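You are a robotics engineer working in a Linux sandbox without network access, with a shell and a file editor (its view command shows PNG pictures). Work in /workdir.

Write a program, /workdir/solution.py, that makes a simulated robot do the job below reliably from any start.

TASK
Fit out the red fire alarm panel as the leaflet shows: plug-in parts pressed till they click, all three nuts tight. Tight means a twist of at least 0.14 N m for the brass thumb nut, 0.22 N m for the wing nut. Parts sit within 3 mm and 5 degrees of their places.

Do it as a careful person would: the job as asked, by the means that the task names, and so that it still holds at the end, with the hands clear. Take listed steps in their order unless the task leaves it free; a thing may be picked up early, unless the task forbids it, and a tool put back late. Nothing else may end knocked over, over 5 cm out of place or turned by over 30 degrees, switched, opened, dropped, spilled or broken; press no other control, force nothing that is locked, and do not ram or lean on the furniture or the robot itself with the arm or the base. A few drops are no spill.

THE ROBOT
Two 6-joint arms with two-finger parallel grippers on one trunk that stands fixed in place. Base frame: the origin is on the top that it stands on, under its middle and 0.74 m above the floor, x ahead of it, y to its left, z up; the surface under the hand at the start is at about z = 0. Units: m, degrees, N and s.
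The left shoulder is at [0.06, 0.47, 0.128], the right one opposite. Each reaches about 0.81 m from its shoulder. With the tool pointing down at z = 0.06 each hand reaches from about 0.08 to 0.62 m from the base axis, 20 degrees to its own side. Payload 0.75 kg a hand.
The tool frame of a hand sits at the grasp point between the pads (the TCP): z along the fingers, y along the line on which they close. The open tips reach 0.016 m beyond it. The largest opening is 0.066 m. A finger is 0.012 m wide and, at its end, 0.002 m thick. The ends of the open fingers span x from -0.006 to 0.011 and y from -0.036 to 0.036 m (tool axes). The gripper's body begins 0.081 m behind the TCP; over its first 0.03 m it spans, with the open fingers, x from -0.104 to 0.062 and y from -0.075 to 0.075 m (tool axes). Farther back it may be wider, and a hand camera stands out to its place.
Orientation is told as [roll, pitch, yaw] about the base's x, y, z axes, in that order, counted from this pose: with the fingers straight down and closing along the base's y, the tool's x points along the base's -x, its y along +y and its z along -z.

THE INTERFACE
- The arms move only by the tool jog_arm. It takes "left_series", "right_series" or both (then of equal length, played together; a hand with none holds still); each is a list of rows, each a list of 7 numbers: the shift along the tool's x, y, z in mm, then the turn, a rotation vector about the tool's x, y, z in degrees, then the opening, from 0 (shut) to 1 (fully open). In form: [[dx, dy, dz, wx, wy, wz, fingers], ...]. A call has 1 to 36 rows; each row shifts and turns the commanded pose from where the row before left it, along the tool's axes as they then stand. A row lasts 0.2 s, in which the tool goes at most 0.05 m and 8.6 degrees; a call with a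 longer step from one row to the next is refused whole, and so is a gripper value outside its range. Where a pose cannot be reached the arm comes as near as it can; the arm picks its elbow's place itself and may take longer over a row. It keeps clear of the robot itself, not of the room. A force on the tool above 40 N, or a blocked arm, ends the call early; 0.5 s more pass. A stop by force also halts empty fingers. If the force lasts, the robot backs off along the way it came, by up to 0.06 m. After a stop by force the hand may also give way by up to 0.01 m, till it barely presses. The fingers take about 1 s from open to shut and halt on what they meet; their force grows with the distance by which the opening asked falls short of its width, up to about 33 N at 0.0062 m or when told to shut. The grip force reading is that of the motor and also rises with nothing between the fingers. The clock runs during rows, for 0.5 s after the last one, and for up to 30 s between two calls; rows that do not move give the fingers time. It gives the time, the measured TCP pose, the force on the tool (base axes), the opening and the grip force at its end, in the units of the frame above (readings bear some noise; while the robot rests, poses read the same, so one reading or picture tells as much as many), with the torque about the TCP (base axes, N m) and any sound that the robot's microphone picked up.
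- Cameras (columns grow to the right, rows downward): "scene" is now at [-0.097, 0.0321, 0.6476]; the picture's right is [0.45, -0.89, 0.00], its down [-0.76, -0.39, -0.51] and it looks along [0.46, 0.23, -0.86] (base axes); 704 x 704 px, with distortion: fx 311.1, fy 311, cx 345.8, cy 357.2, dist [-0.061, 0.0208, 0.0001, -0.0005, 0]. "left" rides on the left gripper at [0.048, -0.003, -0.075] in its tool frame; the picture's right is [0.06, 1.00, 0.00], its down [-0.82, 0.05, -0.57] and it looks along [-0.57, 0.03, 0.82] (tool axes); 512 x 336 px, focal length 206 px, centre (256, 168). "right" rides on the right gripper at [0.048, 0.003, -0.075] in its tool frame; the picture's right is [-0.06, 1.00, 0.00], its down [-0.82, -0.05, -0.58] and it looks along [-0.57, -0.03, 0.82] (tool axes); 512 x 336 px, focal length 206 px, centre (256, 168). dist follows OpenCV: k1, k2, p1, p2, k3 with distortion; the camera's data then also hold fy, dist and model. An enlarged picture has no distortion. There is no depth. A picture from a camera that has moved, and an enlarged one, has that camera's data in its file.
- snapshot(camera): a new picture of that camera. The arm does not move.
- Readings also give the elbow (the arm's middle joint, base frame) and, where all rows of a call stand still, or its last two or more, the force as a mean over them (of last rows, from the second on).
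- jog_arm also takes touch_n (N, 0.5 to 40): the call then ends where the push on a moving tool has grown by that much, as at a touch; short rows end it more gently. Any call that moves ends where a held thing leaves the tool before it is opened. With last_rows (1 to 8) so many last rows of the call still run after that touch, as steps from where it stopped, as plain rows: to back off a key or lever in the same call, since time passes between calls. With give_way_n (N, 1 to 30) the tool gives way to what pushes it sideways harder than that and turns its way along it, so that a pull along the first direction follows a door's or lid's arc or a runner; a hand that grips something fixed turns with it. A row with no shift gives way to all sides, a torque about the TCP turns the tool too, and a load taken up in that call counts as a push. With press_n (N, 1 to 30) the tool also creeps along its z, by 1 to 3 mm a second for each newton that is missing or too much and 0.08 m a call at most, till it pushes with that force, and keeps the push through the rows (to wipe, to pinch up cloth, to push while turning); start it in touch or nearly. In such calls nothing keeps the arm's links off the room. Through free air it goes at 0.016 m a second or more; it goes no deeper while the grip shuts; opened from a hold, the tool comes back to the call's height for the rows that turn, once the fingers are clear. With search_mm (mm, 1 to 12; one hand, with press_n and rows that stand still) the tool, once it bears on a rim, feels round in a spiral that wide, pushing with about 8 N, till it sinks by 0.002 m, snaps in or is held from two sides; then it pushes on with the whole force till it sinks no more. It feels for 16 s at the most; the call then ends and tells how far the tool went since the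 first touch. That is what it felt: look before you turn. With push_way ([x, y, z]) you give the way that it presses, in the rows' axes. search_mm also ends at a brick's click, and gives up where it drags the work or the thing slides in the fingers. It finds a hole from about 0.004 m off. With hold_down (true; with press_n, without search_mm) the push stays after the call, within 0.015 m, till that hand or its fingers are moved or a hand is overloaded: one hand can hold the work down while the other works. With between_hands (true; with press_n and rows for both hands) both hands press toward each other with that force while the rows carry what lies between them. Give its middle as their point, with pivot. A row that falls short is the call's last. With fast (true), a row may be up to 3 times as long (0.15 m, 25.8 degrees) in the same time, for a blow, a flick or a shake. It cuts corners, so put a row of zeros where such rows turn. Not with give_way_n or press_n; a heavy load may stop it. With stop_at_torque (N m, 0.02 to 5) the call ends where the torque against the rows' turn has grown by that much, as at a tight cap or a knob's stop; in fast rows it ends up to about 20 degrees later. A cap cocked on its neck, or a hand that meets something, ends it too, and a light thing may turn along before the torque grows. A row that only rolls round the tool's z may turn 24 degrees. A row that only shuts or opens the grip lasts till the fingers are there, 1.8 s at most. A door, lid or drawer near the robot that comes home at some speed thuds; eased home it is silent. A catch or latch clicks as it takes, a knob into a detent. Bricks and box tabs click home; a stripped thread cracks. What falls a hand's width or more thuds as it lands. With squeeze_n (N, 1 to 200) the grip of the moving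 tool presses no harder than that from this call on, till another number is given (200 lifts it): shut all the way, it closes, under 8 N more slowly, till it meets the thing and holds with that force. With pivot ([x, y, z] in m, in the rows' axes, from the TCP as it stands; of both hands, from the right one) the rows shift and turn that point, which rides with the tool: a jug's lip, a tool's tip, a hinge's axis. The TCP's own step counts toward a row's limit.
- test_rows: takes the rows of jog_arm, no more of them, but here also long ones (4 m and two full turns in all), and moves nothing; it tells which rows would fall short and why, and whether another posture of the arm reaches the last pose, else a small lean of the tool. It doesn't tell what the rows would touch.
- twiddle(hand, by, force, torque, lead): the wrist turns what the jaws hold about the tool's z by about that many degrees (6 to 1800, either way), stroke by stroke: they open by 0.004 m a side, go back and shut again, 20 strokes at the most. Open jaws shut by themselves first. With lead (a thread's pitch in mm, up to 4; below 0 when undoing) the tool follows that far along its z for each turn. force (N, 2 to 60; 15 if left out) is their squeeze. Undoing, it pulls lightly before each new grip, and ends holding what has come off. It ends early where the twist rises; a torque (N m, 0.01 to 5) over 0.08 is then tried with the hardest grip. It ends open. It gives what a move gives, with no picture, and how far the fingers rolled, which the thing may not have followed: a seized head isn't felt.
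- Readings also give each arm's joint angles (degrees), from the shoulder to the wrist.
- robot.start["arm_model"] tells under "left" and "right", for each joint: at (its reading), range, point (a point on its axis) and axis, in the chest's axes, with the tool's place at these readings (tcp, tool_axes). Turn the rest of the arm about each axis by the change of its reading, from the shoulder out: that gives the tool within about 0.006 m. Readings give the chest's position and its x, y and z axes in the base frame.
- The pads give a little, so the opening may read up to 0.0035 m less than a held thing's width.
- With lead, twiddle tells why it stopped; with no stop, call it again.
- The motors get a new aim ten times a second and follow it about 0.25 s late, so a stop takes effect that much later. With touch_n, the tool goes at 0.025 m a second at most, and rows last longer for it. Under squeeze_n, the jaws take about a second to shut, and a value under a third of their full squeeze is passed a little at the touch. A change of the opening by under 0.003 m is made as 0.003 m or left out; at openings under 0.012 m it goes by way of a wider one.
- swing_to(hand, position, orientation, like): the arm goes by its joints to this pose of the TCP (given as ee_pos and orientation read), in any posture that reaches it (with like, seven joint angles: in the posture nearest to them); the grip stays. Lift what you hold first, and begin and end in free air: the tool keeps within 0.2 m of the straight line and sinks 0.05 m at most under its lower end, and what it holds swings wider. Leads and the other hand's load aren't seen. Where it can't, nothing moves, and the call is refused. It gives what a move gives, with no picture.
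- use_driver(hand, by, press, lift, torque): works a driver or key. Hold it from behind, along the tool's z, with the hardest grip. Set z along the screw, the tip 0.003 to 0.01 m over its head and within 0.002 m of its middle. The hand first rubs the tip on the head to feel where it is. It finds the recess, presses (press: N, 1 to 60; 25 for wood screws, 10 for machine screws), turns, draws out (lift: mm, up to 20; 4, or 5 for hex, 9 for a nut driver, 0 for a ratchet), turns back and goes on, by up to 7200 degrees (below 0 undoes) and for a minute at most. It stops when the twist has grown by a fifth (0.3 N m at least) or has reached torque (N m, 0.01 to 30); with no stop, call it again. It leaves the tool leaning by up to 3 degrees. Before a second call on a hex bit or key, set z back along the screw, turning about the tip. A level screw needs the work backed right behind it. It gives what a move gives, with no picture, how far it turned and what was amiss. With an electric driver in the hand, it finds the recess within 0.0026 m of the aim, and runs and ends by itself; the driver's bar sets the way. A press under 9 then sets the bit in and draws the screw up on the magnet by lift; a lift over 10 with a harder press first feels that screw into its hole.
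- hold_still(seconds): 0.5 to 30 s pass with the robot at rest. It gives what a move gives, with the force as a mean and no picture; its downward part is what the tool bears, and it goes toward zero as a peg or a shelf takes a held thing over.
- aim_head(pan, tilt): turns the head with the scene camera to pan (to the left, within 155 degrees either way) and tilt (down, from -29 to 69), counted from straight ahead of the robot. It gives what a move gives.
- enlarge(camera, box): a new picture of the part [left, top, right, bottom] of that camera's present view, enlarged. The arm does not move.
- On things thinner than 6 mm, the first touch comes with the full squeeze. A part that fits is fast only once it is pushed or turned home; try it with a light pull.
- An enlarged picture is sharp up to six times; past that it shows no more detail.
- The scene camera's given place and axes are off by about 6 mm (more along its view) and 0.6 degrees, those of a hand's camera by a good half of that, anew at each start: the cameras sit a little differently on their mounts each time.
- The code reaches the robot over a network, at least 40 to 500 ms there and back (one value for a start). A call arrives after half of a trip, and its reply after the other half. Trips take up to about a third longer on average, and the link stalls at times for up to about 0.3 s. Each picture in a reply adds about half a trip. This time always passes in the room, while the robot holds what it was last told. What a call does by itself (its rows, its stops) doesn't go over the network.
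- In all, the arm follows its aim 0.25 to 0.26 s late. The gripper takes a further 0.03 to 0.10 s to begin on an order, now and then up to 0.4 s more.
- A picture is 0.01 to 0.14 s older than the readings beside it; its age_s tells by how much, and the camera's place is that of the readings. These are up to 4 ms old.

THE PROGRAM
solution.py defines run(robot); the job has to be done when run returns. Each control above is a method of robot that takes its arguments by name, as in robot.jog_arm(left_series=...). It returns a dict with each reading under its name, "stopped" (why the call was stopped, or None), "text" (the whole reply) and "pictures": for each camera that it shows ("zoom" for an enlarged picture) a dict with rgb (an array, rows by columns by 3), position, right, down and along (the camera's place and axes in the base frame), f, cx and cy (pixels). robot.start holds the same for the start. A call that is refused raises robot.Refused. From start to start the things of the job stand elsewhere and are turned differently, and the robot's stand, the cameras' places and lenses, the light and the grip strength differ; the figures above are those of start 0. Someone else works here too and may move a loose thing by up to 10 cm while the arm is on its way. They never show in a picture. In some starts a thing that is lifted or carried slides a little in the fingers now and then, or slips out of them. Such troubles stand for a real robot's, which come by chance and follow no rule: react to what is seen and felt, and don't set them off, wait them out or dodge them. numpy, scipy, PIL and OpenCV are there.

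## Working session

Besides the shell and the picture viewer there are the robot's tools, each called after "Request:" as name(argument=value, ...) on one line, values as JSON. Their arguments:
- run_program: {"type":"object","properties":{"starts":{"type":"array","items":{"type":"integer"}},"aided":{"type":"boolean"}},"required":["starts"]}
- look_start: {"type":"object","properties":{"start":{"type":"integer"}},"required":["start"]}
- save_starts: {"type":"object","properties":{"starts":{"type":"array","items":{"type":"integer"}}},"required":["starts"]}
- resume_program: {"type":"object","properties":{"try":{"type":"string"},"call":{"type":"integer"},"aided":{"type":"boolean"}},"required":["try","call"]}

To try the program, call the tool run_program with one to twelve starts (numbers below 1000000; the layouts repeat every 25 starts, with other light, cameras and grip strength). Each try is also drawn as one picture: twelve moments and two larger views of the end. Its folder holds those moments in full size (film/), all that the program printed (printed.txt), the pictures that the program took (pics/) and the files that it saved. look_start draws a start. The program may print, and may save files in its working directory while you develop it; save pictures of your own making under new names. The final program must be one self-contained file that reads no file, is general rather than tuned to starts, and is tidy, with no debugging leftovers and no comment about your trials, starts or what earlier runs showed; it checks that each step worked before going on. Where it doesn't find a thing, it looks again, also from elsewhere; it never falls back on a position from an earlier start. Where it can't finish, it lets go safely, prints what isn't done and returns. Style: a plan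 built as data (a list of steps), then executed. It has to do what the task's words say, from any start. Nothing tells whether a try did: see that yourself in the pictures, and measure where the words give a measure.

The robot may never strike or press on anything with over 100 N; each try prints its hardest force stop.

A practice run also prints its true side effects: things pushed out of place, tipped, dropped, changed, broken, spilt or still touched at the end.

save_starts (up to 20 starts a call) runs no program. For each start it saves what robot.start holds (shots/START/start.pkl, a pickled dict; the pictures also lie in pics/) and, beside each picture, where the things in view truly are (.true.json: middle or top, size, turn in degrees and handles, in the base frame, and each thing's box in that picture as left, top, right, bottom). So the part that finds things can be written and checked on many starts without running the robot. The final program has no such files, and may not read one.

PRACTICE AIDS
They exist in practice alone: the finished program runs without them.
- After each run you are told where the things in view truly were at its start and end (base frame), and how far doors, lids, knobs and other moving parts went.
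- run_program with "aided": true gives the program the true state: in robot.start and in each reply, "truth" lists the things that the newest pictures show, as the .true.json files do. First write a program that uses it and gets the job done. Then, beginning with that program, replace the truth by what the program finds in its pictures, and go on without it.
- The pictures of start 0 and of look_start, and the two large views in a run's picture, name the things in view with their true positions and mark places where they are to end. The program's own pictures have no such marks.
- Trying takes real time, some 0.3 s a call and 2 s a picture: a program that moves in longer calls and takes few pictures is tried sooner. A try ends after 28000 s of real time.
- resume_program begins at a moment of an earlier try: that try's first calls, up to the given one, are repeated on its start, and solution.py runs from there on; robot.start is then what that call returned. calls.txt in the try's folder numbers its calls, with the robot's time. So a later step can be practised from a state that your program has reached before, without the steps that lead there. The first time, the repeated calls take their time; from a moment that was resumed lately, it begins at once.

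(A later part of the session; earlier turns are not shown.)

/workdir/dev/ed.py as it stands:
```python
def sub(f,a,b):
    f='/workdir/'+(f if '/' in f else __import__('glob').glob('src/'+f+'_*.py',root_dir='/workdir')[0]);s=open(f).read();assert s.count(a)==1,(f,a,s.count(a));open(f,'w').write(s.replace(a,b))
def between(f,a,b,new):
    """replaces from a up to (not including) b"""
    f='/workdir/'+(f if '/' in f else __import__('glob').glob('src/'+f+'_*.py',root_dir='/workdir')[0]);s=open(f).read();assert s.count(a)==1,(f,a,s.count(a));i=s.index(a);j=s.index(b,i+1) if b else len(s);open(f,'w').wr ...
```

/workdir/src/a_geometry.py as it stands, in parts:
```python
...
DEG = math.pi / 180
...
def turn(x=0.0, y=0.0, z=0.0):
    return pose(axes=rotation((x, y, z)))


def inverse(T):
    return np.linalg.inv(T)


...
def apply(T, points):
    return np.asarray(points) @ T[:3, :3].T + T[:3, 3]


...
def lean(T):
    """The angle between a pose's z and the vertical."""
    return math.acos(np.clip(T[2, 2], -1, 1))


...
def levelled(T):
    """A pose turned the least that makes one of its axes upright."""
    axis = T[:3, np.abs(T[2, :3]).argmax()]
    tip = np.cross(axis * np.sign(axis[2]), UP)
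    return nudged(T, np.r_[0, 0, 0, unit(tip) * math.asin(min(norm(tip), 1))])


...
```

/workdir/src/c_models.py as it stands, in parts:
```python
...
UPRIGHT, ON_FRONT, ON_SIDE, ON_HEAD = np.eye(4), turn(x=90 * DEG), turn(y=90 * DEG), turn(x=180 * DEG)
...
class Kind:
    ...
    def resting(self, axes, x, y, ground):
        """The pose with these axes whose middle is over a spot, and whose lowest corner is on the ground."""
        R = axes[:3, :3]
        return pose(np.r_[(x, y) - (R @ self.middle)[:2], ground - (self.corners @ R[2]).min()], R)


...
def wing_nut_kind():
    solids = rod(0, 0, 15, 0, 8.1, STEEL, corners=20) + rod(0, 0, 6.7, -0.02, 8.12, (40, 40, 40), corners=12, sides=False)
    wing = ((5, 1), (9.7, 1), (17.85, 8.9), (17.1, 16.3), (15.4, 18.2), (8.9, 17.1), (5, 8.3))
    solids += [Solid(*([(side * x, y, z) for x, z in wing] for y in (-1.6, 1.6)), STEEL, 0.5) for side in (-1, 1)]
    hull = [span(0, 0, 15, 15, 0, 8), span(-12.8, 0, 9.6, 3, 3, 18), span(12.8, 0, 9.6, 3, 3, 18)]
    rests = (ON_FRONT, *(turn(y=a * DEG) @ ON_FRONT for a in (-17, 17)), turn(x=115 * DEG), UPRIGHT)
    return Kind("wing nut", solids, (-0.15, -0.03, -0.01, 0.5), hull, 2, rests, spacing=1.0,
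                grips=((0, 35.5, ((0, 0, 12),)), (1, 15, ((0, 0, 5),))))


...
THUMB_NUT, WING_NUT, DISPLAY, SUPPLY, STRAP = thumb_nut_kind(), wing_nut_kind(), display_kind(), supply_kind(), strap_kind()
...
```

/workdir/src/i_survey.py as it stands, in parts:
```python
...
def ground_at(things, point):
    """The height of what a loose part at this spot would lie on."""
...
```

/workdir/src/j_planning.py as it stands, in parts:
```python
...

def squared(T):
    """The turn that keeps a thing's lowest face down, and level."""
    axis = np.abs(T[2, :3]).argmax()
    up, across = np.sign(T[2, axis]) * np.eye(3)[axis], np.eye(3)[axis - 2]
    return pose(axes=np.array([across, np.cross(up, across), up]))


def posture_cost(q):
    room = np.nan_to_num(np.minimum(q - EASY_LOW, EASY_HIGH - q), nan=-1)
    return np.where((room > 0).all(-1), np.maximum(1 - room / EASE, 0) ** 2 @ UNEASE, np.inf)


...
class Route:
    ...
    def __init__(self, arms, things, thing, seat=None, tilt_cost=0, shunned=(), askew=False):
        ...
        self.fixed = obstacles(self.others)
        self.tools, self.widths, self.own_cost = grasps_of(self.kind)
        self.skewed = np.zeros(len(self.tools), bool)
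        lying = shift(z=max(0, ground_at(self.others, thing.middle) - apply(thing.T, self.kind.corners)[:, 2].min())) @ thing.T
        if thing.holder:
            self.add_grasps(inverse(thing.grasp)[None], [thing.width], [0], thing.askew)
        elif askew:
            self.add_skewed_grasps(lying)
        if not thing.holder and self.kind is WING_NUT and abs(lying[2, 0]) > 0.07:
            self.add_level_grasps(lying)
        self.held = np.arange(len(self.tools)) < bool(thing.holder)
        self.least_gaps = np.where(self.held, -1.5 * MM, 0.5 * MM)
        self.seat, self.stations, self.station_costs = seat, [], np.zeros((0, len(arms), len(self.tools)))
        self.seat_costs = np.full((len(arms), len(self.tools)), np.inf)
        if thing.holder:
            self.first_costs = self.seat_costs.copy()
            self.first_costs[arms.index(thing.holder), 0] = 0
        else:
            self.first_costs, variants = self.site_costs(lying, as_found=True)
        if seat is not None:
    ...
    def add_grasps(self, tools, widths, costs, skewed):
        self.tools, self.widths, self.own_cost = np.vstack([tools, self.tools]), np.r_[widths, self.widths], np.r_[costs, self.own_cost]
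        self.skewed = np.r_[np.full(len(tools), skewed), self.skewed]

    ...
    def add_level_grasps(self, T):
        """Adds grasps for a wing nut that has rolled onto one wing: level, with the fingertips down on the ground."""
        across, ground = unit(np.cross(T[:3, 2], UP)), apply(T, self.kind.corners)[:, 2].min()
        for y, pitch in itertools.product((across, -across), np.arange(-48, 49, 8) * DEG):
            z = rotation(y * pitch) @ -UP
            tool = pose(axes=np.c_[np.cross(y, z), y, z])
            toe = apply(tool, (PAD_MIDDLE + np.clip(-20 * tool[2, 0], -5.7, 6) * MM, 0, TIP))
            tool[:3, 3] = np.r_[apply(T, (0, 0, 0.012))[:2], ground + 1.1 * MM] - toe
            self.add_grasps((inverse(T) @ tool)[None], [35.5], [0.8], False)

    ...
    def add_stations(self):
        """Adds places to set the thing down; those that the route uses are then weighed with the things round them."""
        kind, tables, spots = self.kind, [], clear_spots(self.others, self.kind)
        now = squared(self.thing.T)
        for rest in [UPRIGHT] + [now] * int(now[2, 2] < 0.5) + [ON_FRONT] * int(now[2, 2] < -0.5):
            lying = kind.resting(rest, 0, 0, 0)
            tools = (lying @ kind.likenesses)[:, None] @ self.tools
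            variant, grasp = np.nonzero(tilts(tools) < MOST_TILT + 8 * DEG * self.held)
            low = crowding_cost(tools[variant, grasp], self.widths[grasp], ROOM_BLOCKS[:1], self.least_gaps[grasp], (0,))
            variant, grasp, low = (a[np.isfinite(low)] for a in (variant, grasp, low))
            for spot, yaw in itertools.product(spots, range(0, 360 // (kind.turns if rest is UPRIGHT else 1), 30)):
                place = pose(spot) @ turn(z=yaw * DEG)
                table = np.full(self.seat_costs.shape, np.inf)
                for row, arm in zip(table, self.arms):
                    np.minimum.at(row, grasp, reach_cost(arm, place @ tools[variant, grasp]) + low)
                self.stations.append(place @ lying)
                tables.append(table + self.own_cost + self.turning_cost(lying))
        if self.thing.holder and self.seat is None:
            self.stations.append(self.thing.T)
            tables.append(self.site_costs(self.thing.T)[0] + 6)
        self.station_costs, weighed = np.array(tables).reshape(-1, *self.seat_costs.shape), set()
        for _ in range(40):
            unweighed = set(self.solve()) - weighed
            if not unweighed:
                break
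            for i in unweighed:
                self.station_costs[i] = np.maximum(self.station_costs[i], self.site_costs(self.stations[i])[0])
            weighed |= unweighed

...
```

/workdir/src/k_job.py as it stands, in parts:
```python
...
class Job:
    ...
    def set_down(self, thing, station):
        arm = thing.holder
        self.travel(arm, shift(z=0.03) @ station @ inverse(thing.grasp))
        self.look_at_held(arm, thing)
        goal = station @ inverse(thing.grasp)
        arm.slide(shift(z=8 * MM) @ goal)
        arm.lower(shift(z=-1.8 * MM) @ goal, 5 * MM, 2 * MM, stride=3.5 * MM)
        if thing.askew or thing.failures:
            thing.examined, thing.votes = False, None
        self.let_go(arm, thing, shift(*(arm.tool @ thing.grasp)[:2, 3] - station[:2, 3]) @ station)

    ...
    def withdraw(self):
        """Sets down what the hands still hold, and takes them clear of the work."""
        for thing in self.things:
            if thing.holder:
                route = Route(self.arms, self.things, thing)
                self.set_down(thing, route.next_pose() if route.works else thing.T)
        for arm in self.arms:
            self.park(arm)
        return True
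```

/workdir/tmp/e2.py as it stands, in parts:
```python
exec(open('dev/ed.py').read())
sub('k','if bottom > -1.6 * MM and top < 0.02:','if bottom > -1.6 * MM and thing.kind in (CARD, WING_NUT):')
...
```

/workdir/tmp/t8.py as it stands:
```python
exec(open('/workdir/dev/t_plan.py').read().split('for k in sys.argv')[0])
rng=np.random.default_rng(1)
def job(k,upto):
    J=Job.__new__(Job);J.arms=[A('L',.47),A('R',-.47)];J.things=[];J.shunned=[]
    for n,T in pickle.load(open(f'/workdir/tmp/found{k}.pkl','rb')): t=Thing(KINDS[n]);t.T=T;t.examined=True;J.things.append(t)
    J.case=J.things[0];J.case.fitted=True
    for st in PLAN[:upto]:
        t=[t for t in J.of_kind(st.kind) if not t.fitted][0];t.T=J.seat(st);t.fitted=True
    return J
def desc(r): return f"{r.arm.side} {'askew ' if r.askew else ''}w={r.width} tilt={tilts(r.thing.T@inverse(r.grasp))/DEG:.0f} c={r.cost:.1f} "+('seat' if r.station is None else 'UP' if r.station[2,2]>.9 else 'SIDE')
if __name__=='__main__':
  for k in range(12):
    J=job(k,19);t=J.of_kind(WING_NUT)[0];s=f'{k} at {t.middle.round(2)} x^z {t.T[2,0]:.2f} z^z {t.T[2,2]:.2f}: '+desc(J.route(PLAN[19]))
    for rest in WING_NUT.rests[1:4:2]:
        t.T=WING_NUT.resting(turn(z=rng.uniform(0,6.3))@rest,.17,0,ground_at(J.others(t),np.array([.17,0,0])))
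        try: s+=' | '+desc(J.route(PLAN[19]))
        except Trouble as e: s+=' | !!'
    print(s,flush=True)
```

```bash
cd /workdir && cat > tmp/e3.py <<'E'
exec(open('dev/ed.py').read())
sub('j','''        if not thing.holder and self.kind is WING_NUT and abs(lying[2, 0]) > 0.07:
            self.add_level_grasps(lying)
        self.held = np.arange(len(self.tools)) < bool(thing.holder)
''','''        self.held = np.arange(len(self.tools)) < bool(thing.holder)
''')
sub('j','''        if thing.holder:
            self.add_grasps(inverse(thing.grasp)[None]''','''        if self.kind is WING_NUT and lying[2, 2] < 0.5:
            self.add_level_grasps(lying)
        if thing.holder:
            self.add_grasps(inverse(thing.grasp)[None]''')
sub('j','"""Adds grasps for a wing nut that has rolled onto one wing: level, with the fingertips down on the ground."""','"""Adds grasps that take a lying wing nut however it has rolled: level, with the fingertips down on the ground."""')
sub('j','apply(T, (0, 0, 0.012))[:2]','apply(T, (0, 0, 0.011))[:2]')
sub('j','''        now = squared(self.thing.T)
        for rest in [UPRIGHT] + [now] * int(now[2, 2] < 0.5) + [ON_FRONT] * int(now[2, 2] < -0.5):
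''','''        for rest in ways_to_set_down(self.thing):
''')
between('j','def squared(T):','def posture_cost','''def ways_to_set_down(thing):
    """Upright, or as it lies; one that is on its head may go on its side, and a wing nut rights itself from a lean."""
    if thing.kind is WING_NUT:
        return [UPRIGHT, turn(x=26 * DEG)] + [thing.T] * int(thing.T[2, 2] < 0.5)
    now = levelled(thing.T)
    return [UPRIGHT] + [now] * int(now[2, 2] < 0.5) + [ON_FRONT] * int(now[2, 2] < -0.5)


''')
sub('k','''        if thing.askew or thing.failures:
            thing.examined, thing.votes = False, None
''','''        if thing.askew or thing.failures or thing.kind is WING_NUT:
            thing.examined, thing.votes = False, None
        if station[2, 2] > 0.5:
            station = thing.kind.resting(levelled(station), *station[:2, 3], ground_at(self.things, station[:3, 3]))
''')
sub('c','turn(x=115 * DEG)','turn(x=119 * DEG)')
E
python3 tmp/e3.py; grep -n -A12 "^def levelled" src/a_geometry.py; python3 tmp/t8.py
```

```text
98:def levelled(T):
99-    """A pose turned the least that makes one of its axes upright."""
100-    axis = T[:3, np.abs(T[2, :3]).argmax()]
101-    tip = np.cross(axis * np.sign(axis[2]), UP)
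102-    return nudged(T, np.r_[0, 0, 0, unit(tip) * math.asin(min(norm(tip), 1))])
103-
104-
105-def lever(arm):
106-    """Turns a step about one point into the step that it gives to another, so far away."""
107-    return np.block([[np.eye(3), np.cross(arm, np.eye(3))], [np.zeros((3, 3)), np.eye(3)]])
108-
109-
0 at [ 0.6  -0.    0.01] x^z 0.08 z^z 0.01: R askew w=34.0 tilt=41 c=29.1 SIDE | L w=35.5 tilt=32 c=8.1 SIDE | R w=35.5 tilt=1 c=11.7 SIDE
1 at [ 0.35 -0.19  0.01] x^z 0.01 z^z -0.00: R w=35.5 tilt=30 c=3.6 seat | R w=35.5 tilt=0 c=10.5 SIDE | L w=35.5 tilt=1 c=12.7 SIDE
2 at [ 0.16 -0.29  0.01] x^z 0.01 z^z 0.01: R w=35.5 tilt=30 c=8.5 SIDE | L askew w=34.0 tilt=20 c=24.1 SIDE | R askew w=38.0 tilt=14 c=17.0 SIDE
3 at [0.21 0.01 0.01] x^z 0.01 z^z -0.37: R w=35.5 tilt=7 c=11.3 SIDE | L w=35.5 tilt=0 c=10.8 SIDE | R w=35.5 tilt=1 c=12.0 SIDE
4 at [ 0.51 -0.42  0.01] x^z 0.04 z^z -0.03: R w=35.5 tilt=32 c=4.8 seat | L w=35.5 tilt=32 c=8.3 SIDE | R w=35.5 tilt=48 c=10.0 SIDE
5 at [ 0.35 -0.43  0.01] x^z -0.02 z^z -0.05: R askew w=38.0 tilt=16 c=14.4 SIDE | L w=35.5 tilt=0 c=10.2 SIDE | R w=35.5 tilt=1 c=12.3 SIDE
6 at [ 0.31 -0.42  0.01] x^z 0.36 z^z 0.05: R w=35.5 tilt=34 c=3.3 seat | L w=35.5 tilt=0 c=10.3 SIDE | R w=35.5 tilt=1 c=12.3 SIDE
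7 at [ 0.19 -0.21  0.01] x^z 0.00 z^z -0.02: L w=35.5 tilt=46 c=3.1 seat | L w=35.5 tilt=48 c=4.8 seat | L w=35.5 tilt=48 c=8.5 SIDE
8 at [0.44 0.07 0.01] x^z 0.04 z^z 0.02: L w=35.5 tilt=2 c=6.5 SIDE | R w=35.5 tilt=40 c=7.1 SIDE | R w=35.5 tilt=16 c=12.6 SIDE
9 at [ 0.23 -0.1   0.01] x^z 0.01 z^z -0.38: R w=35.5 tilt=8 c=12.1 SIDE | L w=35.5 tilt=40 c=6.2 seat | L w=35.5 tilt=48 c=7.8 SIDE
10 at [ 0.5  -0.13  0.01] x^z -0.03 z^z -0.04: R w=35.5 tilt=3 c=7.5 SIDE | L w=35.5 tilt=0 c=10.7 SIDE | L w=35.5 tilt=1 c=12.2 SIDE
11 at [ 0.5  -0.18  0.01] x^z 0.03 z^z -0.46: R w=35.5 tilt=3 c=13.4 SIDE | L w=35.5 tilt=40 c=6.9 seat | L w=35.5 tilt=1 c=12.3 SIDE
```

```bash
cd /workdir && wc -l src/*.py && ls dev tmp | head -100
```

```text
   109 src/a_geometry.py
   100 src/b_solids.py
   225 src/c_models.py
   287 src/d_vision.py
    46 src/e_kinematics.py
   282 src/f_arm.py
   141 src/g_calibration.py
    64 src/h_clearance.py
   244 src/i_survey.py
   367 src/j_planning.py
   600 src/k_job.py
    37 src/l_plan.py
  2502 total
dev:
base.py
crop.py
e1.py
e10.py
e11.py
e12.py
e13.py
e14.py
e2.py
e3.py
e4.py
e5.py
e6.py
e7.py
e8.py
e9.py
ed.py
extra.pkl
fit0.py
helpers.py
lib.py
maps.py
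models0.py
models1.py
models2.py
mont.py
replay.py
show.py
t1.py
t2.py
t_lag.py
t_marks.py
t_plan.py
t_survey.py
tags.py
trace.py
x17.py

tmp:
a.jpg
a.png
a1.py
b.jpg
boardG.pkl
case.pkl
case2.pkl
case3.pkl
case4.pkl
e1.py
e2.py
e3.py
ed1.py
ed2.py
ed3.py
ed4.py
ed5.py
ed6.py
fing.py
found0.pkl
found1.pkl
found10.pkl
found11.pkl
found2.pkl
found3.pkl
found4.pkl
found5.pkl
found6.pkl
found7.pkl
found8.pkl
found9.pkl
head0.npy
head1.npy
head10.npy
head11.npy
head2.npy
head3.npy
head4.npy
head5.npy
head6.npy
head7.npy
head8.npy
head9.npy
headerr0.npy
headerr1.npy
headerr10.npy
headerr11.npy
headerr2.npy
headerr3.npy
headerr4.npy
headerr5.npy
headerr6.npy
headerr7.npy
headerr8.npy
headerr9.npy
i_survey_ring.py
lag.pkl
lag_011_start1_left.pkl
lag_011_start1_right.pkl
lag_011_start3_left.pkl
```

```bash
cd /workdir && cat src/j_planning.py && cat tmp/t8.py
```

```text
# ---------------------------------------------------------------------------
# Planning: which hand takes a thing how, and where it is set down for a new grasp if one will not do.
# ---------------------------------------------------------------------------

ROOM_BLOCKS = blocks(np.eye(4), spans([(-500, 1000, -1500, 1500, -100, 0), (735, 1000, -1500, 1500, 0, 1000),
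                                       span(-30, 0, 140, 100, 60, 700)]))
EASY_LOW, EASY_HIGH = np.array([[-170, -100, 29, -125, 15, -168], [170, 68.5, 148, 125, 120, 168]]) * DEG
EASE = np.array([10, 6, 30, 70, 20, 25]) * DEG
UNEASE = np.array([1, 1, 3, 2, 1, 1])
MOST_TILT = 50 * DEG
HOVER = 0.04
SPARE_OPENING = 7
COST_OF_SETTING_DOWN = 3.0


def obstacles(things):
    """A thing that is out of sight counts where it was last seen."""
    lost = [blocks(t.last_seen, t.kind.hull) for t in things if t.T is None and t.last_seen is not None]
    return np.vstack([ROOM_BLOCKS, ROBOT_BLOCKS, *(thing.blocks for thing in placed(things)), *lost])


def opening_for(width):
    """How far the fingers open, in millimetres, to take or leave something so wide."""
    return min(max(width + SPARE_OPENING, 13), FULL_OPENING / MM)


def tilts(tools):
    return np.arccos(np.clip(-tools[..., 2, 2], -1, 1))


def ways_to_set_down(thing):
    """Upright, or as it lies; one that is on its head may go on its side, and a wing nut rights itself from a lean."""
    if thing.kind is WING_NUT:
        return [UPRIGHT, turn(x=26 * DEG)] + [thing.T] * int(thing.T[2, 2] < 0.5)
    now = levelled(thing.T)
    return [UPRIGHT] + [now] * int(now[2, 2] < 0.5) + [ON_FRONT] * int(now[2, 2] < -0.5)


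def posture_cost(q):
    room = np.nan_to_num(np.minimum(q - EASY_LOW, EASY_HIGH - q), nan=-1)
    return np.where((room > 0).all(-1), np.maximum(1 - room / EASE, 0) ** 2 @ UNEASE, np.inf)


def reach_cost(arm, tools):
    """How ill these poses, and those above them, suit an arm."""
    return sum(posture_cost(joint_angles(arm.shoulder, raised(tools, z))) for z in (0, HOVER)) + (tilts(tools) / MOST_TILT) ** 2


def crowding_cost(tools, widths, fixed, least=0.5 * MM, rises=(0, 0.015, HOVER)):
    """How near the hand comes to other things on its way down to these poses; what lies beneath it counts less."""
    beneath = (fixed[:, 3:5].min(1) > 0.045) & (fixed[:, 2] + fixed[:, 5] < 0.02)
    gap, lowest = np.zeros((2, len(tools)))
    for width in np.unique(widths):
        boxes, these = hand_boxes(width, opening_for(width)), widths == width
        gap[these] = np.min([clearance(blocks(raised(tools[these], z), boxes), fixed[~beneath]) for z in rises], 0)
        lowest[these] = clearance(blocks(tools[these], boxes), fixed[beneath])
    free, gap = (gap > least) & (lowest > least - 0.5 * MM), np.minimum(gap, lowest + 3 * MM)
    return np.where(free, 2.5 * np.maximum(1 - gap / (5 * MM), 0) ** 2 + 0.5 * (1 - gap / FAR_ENOUGH), np.inf)


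@functools.lru_cache(maxsize=None)
def grasps_of(kind):
    """The tool's poses in a thing's own frame, the widths gripped there, and the cost of each grasp."""
    rows = []
    for axis, width, spots in kind.grips:
        for spot, angle, flip, depth in itertools.product(spots, range(0, 360, 15), (1, -1)[:2 if kind.turns == 1 or axis == 2 else 1],
                                                          (4, 2.5) if kind is WING_NUT else (2.5, 1, -0.5)):
            y = flip * np.eye(3)[axis]
            z = rotation(y * angle * DEG) @ np.eye(3)[axis - 1]
            tool = pose(np.multiply(spot, MM), np.c_[np.cross(y, z), y, z])
            tool = tool @ shift(-PAD_MIDDLE, 0, depth * MM - TIP)
            rows.append((tool, width, 0.15 * (4 - depth) + 1.5 * (norm(spot[:2]) * MM / kind.size.max() + (width < 6))))
    tools, widths, costs = map(np.array, zip(*rows))
    own = blocks(np.eye(4), kind.hull)
    free = np.array([clearance(blocks(tool[None], hand_boxes(w + 1, opening_for(w))), own)[0] > 0 for tool, w in zip(tools, widths)])
    return tools[free], widths[free], costs[free]


def clear_spots(things, kind):
    """Spots where a thing can be set down, within reach of both hands and of each."""
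    grid = np.array(list(itertools.product(np.arange(0.08, 0.5, 0.02), np.arange(-0.4, 0.41, 0.02), [0])))
    whole_case = [blocks(t.T, spans([span(0, 0, 300, 220, 0, 30)])) for t in placed(things) if t.kind is CASE]
    radius, fixed = norm(kind.size[:2]) / 2 + 4 * MM, np.vstack([obstacles(things), *whole_case])
    grid[:, 2] = [ground_at(things, point) for point in grid]
    probes = np.array([pose(point) for point in grid])
    rim = np.array(circle(0, 0, 2 * radius, 0, 8))
    level = [point[2] < 8 * MM and all(abs(ground_at(things, point + p) - point[2]) < MM for p in rim) for point in grid]
    cost = np.where(level, 0.0, np.inf)
    for weight, spare, low in ((np.inf, 0, 2), (2, 15, 8), (1, 35, 15), (0.5, 80, 45)):
        side = 2 * (radius / MM + spare)
        cost += np.where(clearance(blocks(probes, spans([span(0, 0, side, side, low, 150)])), fixed) > 0, 0, weight)
    spots = []
    for wish in ((0.17, 0), (0.2, 0), (0.22, 0.15), (0.22, -0.15)):
        best = np.argmin(cost + np.linalg.norm((grid[:, :2] - wish) * (5, 20), axis=1))
        spots += [grid[best]] * bool(np.isfinite(cost[best]))
        cost[np.linalg.norm(grid - grid[best], axis=1) < 0.05] = np.inf
    return spots


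class Route:
    """The cheapest chain of grasps that takes a thing from where it is to its seat or, with no seat, out of the way.

    With askew, it may begin with a grasp that is not square to the thing's faces and serves only to fetch it."""

    def __init__(self, arms, things, thing, seat=None, tilt_cost=0, shunned=(), askew=False):
        self.arms, self.thing, self.kind, self.shunned = arms, thing, thing.kind, shunned
        self.others = [t for t in things if t is not thing]
        self.fixed = obstacles(self.others)
        self.tools, self.widths, self.own_cost = grasps_of(self.kind)
        self.skewed = np.zeros(len(self.tools), bool)
        lying = shift(z=max(0, ground_at(self.others, thing.middle) - apply(thing.T, self.kind.corners)[:, 2].min())) @ thing.T
        if self.kind is WING_NUT and lying[2, 2] < 0.5:
            self.add_level_grasps(lying)
        if thing.holder:
            self.add_grasps(inverse(thing.grasp)[None], [thing.width], [0], thing.askew)
        elif askew:
            self.add_skewed_grasps(lying)
        self.held = np.arange(len(self.tools)) < bool(thing.holder)
        self.least_gaps = np.where(self.held, -1.5 * MM, 0.5 * MM)
        self.seat, self.stations, self.station_costs = seat, [], np.zeros((0, len(arms), len(self.tools)))
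        self.seat_costs = np.full((len(arms), len(self.tools)), np.inf)
        if thing.holder:
            self.first_costs = self.seat_costs.copy()
            self.first_costs[arms.index(thing.holder), 0] = 0
        else:
            self.first_costs, variants = self.site_costs(lying, as_found=True)
        if seat is not None:
            self.seat_costs = self.site_costs(seat)[0] + np.where(self.skewed, np.inf, tilt_cost * (tilts(self.tools) / (45 * DEG)) ** 2)
        self.solve()
        if self.cost > COST_OF_SETTING_DOWN + 1 + self.first_costs.min():
            self.add_stations()
        self.works = bool(np.isfinite(self.cost))
        self.arm, self.width, self.askew = arms[self.first[0]], self.widths[self.first[1]], self.skewed[self.first[1]]
        if not thing.holder:
            self.grasp = inverse(self.kind.likenesses[variants[self.first]] @ self.tools[self.first[1]])

    def add_grasps(self, tools, widths, costs, skewed):
        self.tools, self.widths, self.own_cost = np.vstack([tools, self.tools]), np.r_[widths, self.widths], np.r_[costs, self.own_cost]
        self.skewed = np.r_[np.full(len(tools), skewed), self.skewed]

    def add_skewed_grasps(self, T):
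        """Adds grasps from every side that a hand can reach, with the fingertips clear of the ground."""
        angles = list(itertools.product(range(0, 360, 10), range(-48, 49, 8), (-24, -12, 0, 12, 24)))
        axes, corners = Rotation.from_euler("ZYX", angles, degrees=True).as_matrix() @ TOOL_DOWN, apply(T, self.kind.corners)
        for axis, _, spots in self.kind.grips:
            skews = np.arccos(np.minimum(np.abs(axes[:, :, 1] @ T[:3, axis]), 1)) * (self.kind.turns < 3 or axis == 2)
            for spot in apply(T, np.multiply(spots, MM)):
                tools = np.array([pose(spot, R) for R in axes]) @ shift(-PAD_MIDDLE, 0, 2.5 * MM - TIP)
                widths = 2 * np.ceil(np.abs(axes[:, :, 1] @ (corners - spot).T).max(1) / MM)
                slope, heel = np.abs(axes[:, 2, 1]) * (widths / 2 + 5.5) * MM, np.abs(axes[:, 2, 0]) * 5.5 * MM
                tips = np.maximum(spot[2] - 2 * MM, corners[:, 2].min() + slope + heel + 1.5 * MM)
                tools[:, 2, 3] += tips - (spot[2] - 2 * MM)
                keep = (skews < 40 * DEG) & (widths < 58) & (tilts(tools) < MOST_TILT) & (tips + slope - heel < corners[:, 2].max() - 3 * MM)
                keep[keep] = np.isfinite(np.min([reach_cost(arm, tools[keep]) for arm in self.arms], 0))
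                self.add_grasps(inverse(T) @ tools[keep], widths[keep], 2 + (skews[keep] / (15 * DEG)) ** 2, True)

    def add_level_grasps(self, T):
        """Adds grasps that take a lying wing nut however it has rolled: level, with the fingertips down on the ground."""
        across, ground = unit(np.cross(T[:3, 2], UP)), apply(T, self.kind.corners)[:, 2].min()
        for y, pitch in itertools.product((across, -across), np.arange(-48, 49, 8) * DEG):
            z = rotation(y * pitch) @ -UP
            tool = pose(axes=np.c_[np.cross(y, z), y, z])
            toe = apply(tool, (PAD_MIDDLE + np.clip(-20 * tool[2, 0], -5.7, 6) * MM, 0, TIP))
            tool[:3, 3] = np.r_[apply(T, (0, 0, 0.011))[:2], ground + 1.1 * MM] - toe
            self.add_grasps((inverse(T) @ tool)[None], [35.5], [0.8], False)

    def turning_cost(self, T):
        """A thing that is held askew cannot be turned over."""
        return np.where(self.skewed & (T[2, :3] @ self.thing.T[2, :3] < 0.8), np.inf, 0)

    def site_costs(self, T, as_found=False):
        """The cost of each grasp for each arm at a pose of the thing, and which of its likenesses that is for."""
        tools = (T @ self.kind.likenesses)[:, None] @ self.tools
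        costs = np.full((len(self.arms), *tools.shape[:2]), np.inf)
        upright = tilts(tools) < (MOST_TILT if T[2, 3] < 0.07 else 80 * DEG) + 8 * DEG * self.held
        for cost, arm in zip(costs, self.arms):
            cost[upright] = reach_cost(arm, tools[upright])
            if as_found:
                cost[upright] += 0.15 * np.nan_to_num(np.abs(joint_angles(arm.shoulder, tools[upright]) - arm.joints)).max(1)
            for shunned_arm, tool in self.shunned:
                cost += 2.0 * (shunned_arm is arm) * (np.abs(tools - tool)[..., :3, :] * (1, 1, 1, 10) < 0.35).all((-1, -2))
        usable = np.isfinite(costs).any(0)
        grasp = np.nonzero(usable)[1]
        costs[:, usable] += crowding_cost(tools[usable], self.widths[grasp], self.fixed, self.least_gaps[grasp])
        return costs.min(1) + self.own_cost + self.turning_cost(T), costs.argmin(1)

    def add_stations(self):
        """Adds places to set the thing down; those that the route uses are then weighed with the things round them."""
        kind, tables, spots = self.kind, [], clear_spots(self.others, self.kind)
        for rest in ways_to_set_down(self.thing):
            lying = kind.resting(rest, 0, 0, 0)
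            tools = (lying @ kind.likenesses)[:, None] @ self.tools
            variant, grasp = np.nonzero(tilts(tools) < MOST_TILT + 8 * DEG * self.held)
            low = crowding_cost(tools[variant, grasp], self.widths[grasp], ROOM_BLOCKS[:1], self.least_gaps[grasp], (0,))
            variant, grasp, low = (a[np.isfinite(low)] for a in (variant, grasp, low))
            for spot, yaw in itertools.product(spots, range(0, 360 // (kind.turns if rest is UPRIGHT else 1), 30)):
                place = pose(spot) @ turn(z=yaw * DEG)
                table = np.full(self.seat_costs.shape, np.inf)
                for row, arm in zip(table, self.arms):
                    np.minimum.at(row, grasp, reach_cost(arm, place @ tools[variant, grasp]) + low)
                self.stations.append(place @ lying)
                tables.append(table + self.own_cost + self.turning_cost(lying))
        if self.thing.holder and self.seat is None:
            self.stations.append(self.thing.T)
            tables.append(self.site_costs(self.thing.T)[0] + 6)
        self.station_costs, weighed = np.array(tables).reshape(-1, *self.seat_costs.shape), set()
        for _ in range(40):
            unweighed = set(self.solve()) - weighed
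            if not unweighed:
                break
            for i in unweighed:
                self.station_costs[i] = np.maximum(self.station_costs[i], self.site_costs(self.stations[i])[0])
            weighed |= unweighed

    def solve(self):
        """Works back from the seat; gives the numbers of the stations on the best route."""
        holding, levels = self.seat_costs, []
        for _ in range(0 if not self.stations else 1 if self.seat is None else 2):
            onward = (self.station_costs + (0 if self.seat is None else holding)).reshape(len(self.stations), -1)
            via = self.station_costs + (onward.min(1) + COST_OF_SETTING_DOWN)[:, None, None]
            levels.append((np.where(via.min(0) < self.seat_costs, via.argmin(0), -1), onward.argmin(1)))
            holding = np.minimum(self.seat_costs, via.min(0))
        total = self.first_costs + holding
        self.cost, self.first = total.min(), np.unravel_index(total.argmin(), total.shape)
        state, used = self.first, []
        for choice, onward in reversed(levels):
            if choice[state] < 0:
                break
            used.append(choice[state])
            state = np.unravel_index(onward[used[-1]], total.shape)
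        self.station = self.stations[used[0]] if used else None
        return used

    def next_pose(self):
        """Where the held thing goes next, turned as suits the hand best."""
        T = self.seat if self.station is None else self.station
        return T @ self.kind.likenesses[self.site_costs(T)[1][self.first]]


class Wrench:
    """The arm that turns a nut on its stud from above, and the first and last angles of its wrist."""

    def __init__(self, arms, others, nut):
        self.nut, (self.width, height, inset) = nut, (15, 3.2, 1.5) if nut.kind is WING_NUT else (20, 7.2, 0.7)
        self.grasp, self.sweep = pose((0, 0, height * MM + TIP), TOOL_DOWN) @ shift(-inset * MM), round(nut.kind.size[0] / MM)
        choices, angles = [], np.linspace(EASY_LOW[5], EASY_HIGH[5], 23) * 0.98
        for arm in arms:
            q = joint_angles(arm.shoulder, nut.T @ self.grasp)
            ease = reach_cost(arm, nut.T @ self.grasp @ turn(z=-q[5])) if np.isfinite(q).all() else np.inf
            if np.isfinite(ease):
                tools = np.array([nut.T @ self.grasp @ turn(z=a - q[5]) for a in angles])
                free = np.isfinite(crowding_cost(tools, np.full(len(tools), self.sweep), obstacles(others), MM, (0,)))
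                runs = [[a for a, _ in run] for clear, run in itertools.groupby(zip(angles, free), lambda p: p[1]) if clear]
                choices += [(ease - 0.2 * len(run), arm, run[0], run[-1]) for run in runs if run[-1] - run[0] > 2.2 * math.pi / nut.kind.turns]
        if not choices:
            raise Trouble(f"the {nut.kind.name} cannot be turned")
        _, self.arm, self.first, self.last = min(choices, key=lambda c: c[0])

    def start(self):
        """The tool's pose at which the next stroke begins."""
        wrist = joint_angles(self.arm.shoulder, self.nut.T @ self.grasp)[5]
        begin = self.first + (wrist - self.first) % (2 * math.pi / self.nut.kind.turns)
        return self.nut.T @ turn(z=wrist - begin) @ self.grasp


def fingertip_on(arms, others, thing):
    """The arm with which shut fingers can bear on the middle of a seated thing's top, and its tool in the thing's frame."""
    top = thing.T @ shift(z=thing.kind.size[2])
    tools = np.array([top @ turn(z=yaw * DEG) @ turn(y=pitch * DEG) @ pose(axes=TOOL_DOWN) @ shift(-PAD_MIDDLE, 0, -TIP)
                      for yaw in range(0, 360, 15) for pitch in (0, -10, 10, -20, 20, -30, 30)])
    costs = np.array([reach_cost(arm, tools) for arm in arms]) + 10 * tilts(tools) ** 2
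    costs += crowding_cost(tools, np.zeros(len(tools), int), obstacles(others))
    if not np.isfinite(costs.min()):
        raise Trouble(f"the {thing.kind.name} cannot be pressed")
    arm, tool = np.unravel_index(costs.argmin(), costs.shape)
    return arms[arm], inverse(thing.T) @ tools[tool]


def overlook(arm, point, things):
    """A pose of the tool from which its camera sees the bench round a point from above, or None."""
    tools = np.array([pose(point) @ turn(z=yaw * DEG) @ turn(y=pitch * DEG) @ pose(axes=TOOL_DOWN) @ shift(z=-0.19)
                      for yaw in range(0, 360, 15) for pitch in (-30, -15, 0, 15, 30)])
    cost = posture_cost(joint_angles(arm.shoulder, tools)) + 2 * tilts(tools) + np.abs(tools[:, 0, 1])
    cost[clearance(blocks(tools, hand_boxes(0, 66) + np.r_[0, 0, 0, [0.015] * 3]), obstacles(things)) < 6 * MM] = np.inf
    return tools[cost.argmin()] if np.isfinite(cost.min()) else None


def viewpoint(arm, thing, others, near):
    """A pose of the tool, not far from some joints, from which its camera sees a thing's telling faces aslant."""
    tools = []
    for yaw, pitch, slant, away in itertools.product(range(0, 360, 15), (-45, -25, 0, 25), (18, 38), (0.15, 0.2)):
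        R = turn(z=yaw * DEG) @ turn(y=pitch * DEG) @ pose(axes=TOOL_DOWN)
        sight = np.array([-math.sin(slant * DEG), 0, math.cos(slant * DEG)])
        tools.append(pose(thing.middle) @ R @ pose(-arm.mount[:3, 3] - (away + thing.kind.size.max() / 3) * sight))
    tools = np.array(tools)
    eyes, q = (tools @ arm.mount)[:, :3, 3], joint_angles(arm.shoulder, tools)
    sights = unit(thing.middle - eyes)
    telling = np.abs(sights @ thing.T[:3, thing.kind.turns:3] if thing.kind.marked and thing.kind.turns < 3 else sights[:, 2:]).min(1)
    cost = posture_cost(q) + 0.3 * np.nan_to_num(np.abs(q - near)).max(1) + 8 * np.linalg.norm(eyes - thing.middle, axis=1)
    cost += 8 * np.maximum(0.55 - telling, 0) + 3 * np.abs(sights[:, 2] + 0.8)
    roomy = hand_boxes(0, 66) + np.r_[0, 0, 0, [0.01] * 3]
    order = np.argsort(cost)[:min(60, np.isfinite(cost).sum())]
    order = order[clearance(blocks(tools[order], roomy), obstacles([thing, *others])) > 6 * MM][:15]
    if not len(order):
        raise Trouble(f"the {thing.kind.name} cannot be looked at")
    spots = apply(thing.T, thing.kind.middle + 0.35 * thing.kind.size * list(itertools.product((-1, 0, 1), repeat=3)))
    for i in order:
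        view = View(arm.lens, tools[i] @ arm.mount)
        cost[i] += 6 * np.mean(view.cast(view.pixels(spots), bodies_near(others, thing.middle))[0] < view.depth(spots))
    return tools[order[cost[order].argmin()]]


def carried_blocks(arm, jaws, load):
    """The room that a hand needs, with what it holds, while its fingers go to an opening."""
    own = blocks(np.eye(4), hand_boxes(*sorted(round(width / MM) for width in (jaws, arm.opening))))
    return own if load is None else np.vstack([own, blocks(load.grasp, load.kind.hull)])


def moved(own, T):
    return np.c_[apply(T, own[:, :3]), own[:, 3:6], (T[:3, :3] @ own[:, 6:].reshape(-1, 3, 3)).reshape(-1, 9)]


def headroom(arm, T, own, fixed):
    """The least rise over a pose at which the hand has room all round."""
    rises = np.arange(0, 0.125, 0.008)
    tools = np.array([shift(z=z) @ T for z in rises])
    within_reach = np.logical_and.accumulate(np.isfinite(posture_cost(joint_angles(arm.shoulder, tools))) | (rises == 0))
    gap = clearance(np.array([moved(own, tool) for tool in tools[within_reach]]), fixed)
    return rises[np.argmax(np.minimum(gap, 11 * MM) - 0.04 * rises[within_reach])]


def travel_path(arm, goal, own, fixed):
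    """Joints that take the hand clear of everything to the goal."""
    roomy = own + np.r_[0, 0, 0, [4 * MM] * 3, [0] * 9]

    def carried(q):
        return moved(roomy, tool_pose(arm.shoulder, q))

    def ways_out(q):
        T, lowest = tool_pose(arm.shoulder, q), corners_of(carried(q))[..., 2].min()
        inward = (arm.shoulder[:3, 3] - T[:3, 3]) * (1, 1, 0)
        easier = unit(inward) * np.sign(norm(inward) - 0.3)
        poses = [pose(back * easier + max(height - lowest, 0.01) * UP) @ T for height in (0.06, 0.1, 0.16) for back in (0, 0.03, 0.08)]
        above = [p for p in joint_angles(arm.shoulder, np.array(poses)) if np.isfinite(posture_cost(p))]
        above.append(q + np.array([0, -1, 0, 0, 1, 0]) * max(0.12 - lowest, 0.02) / 0.5)
        return [[q], *([q, p] for p in above), *([q, p, np.r_[p[0], -5 * DEG, 100 * DEG, 0, 85 * DEG, p[5]]] for p in above)]

    @functools.lru_cache(maxsize=None)
    def tightness(a, b):
        a, b = np.array(a), np.array(b)
        samples = [a + t * (b - a) for t in np.linspace(0, 1, 2 + int(np.abs((b - a) * (20, 20, 15, 8, 8, 5)).max()))]
        gaps_along = clearance(np.array([carried(q) for q in samples]), fixed)
        return max(0.0, min(gaps_along[0], gaps_along[-1]) - gaps_along.min() - MM)

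    def length(stops):
        return sum(0.15 + np.abs((b - a) * (1.5, 3, 2, 1, 1, 1)).max() for a, b in itertools.pairwise(stops))

    best, least = None, 8 * MM
    for stops in sorted((out + back[::-1] for out in ways_out(arm.joints) for back in ways_out(goal)), key=length):
        worst = max(tightness(tuple(a), tuple(b)) for a, b in itertools.pairwise(stops))
        if worst < least:
            best, least = stops, worst
        if least == 0:
            break
    if best is None:
        raise Trouble(f"no clear way for the {arm.side} arm")
    return [q for a, b in itertools.pairwise(best) for q in [*arm.sweep(b, a), b]]
exec(open('/workdir/dev/t_plan.py').read().split('for k in sys.argv')[0])
rng=np.random.default_rng(1)
def job(k,upto):
    J=Job.__new__(Job);J.arms=[A('L',.47),A('R',-.47)];J.things=[];J.shunned=[]
    for n,T in pickle.load(open(f'/workdir/tmp/found{k}.pkl','rb')): t=Thing(KINDS[n]);t.T=T;t.examined=True;J.things.append(t)
    J.case=J.things[0];J.case.fitted=True
    for st in PLAN[:upto]:
        t=[t for t in J.of_kind(st.kind) if not t.fitted][0];t.T=J.seat(st);t.fitted=True
    return J
def desc(r): return f"{r.arm.side} {'askew ' if r.askew else ''}w={r.width} tilt={tilts(r.thing.T@inverse(r.grasp))/DEG:.0f} c={r.cost:.1f} "+('seat' if r.station is None else 'UP' if r.station[2,2]>.9 else 'SIDE')
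if __name__=='__main__':
  for k in range(12):
    J=job(k,19);t=J.of_kind(WING_NUT)[0];s=f'{k} at {t.middle.round(2)} x^z {t.T[2,0]:.2f} z^z {t.T[2,2]:.2f}: '+desc(J.route(PLAN[19]))
    for rest in WING_NUT.rests[1:4:2]:
        t.T=WING_NUT.resting(turn(z=rng.uniform(0,6.3))@rest,.17,0,ground_at(J.others(t),np.array([.17,0,0])))
        try: s+=' | '+desc(J.route(PLAN[19]))
        except Trouble as e: s+=' | !!'
    print(s,flush=True)
```

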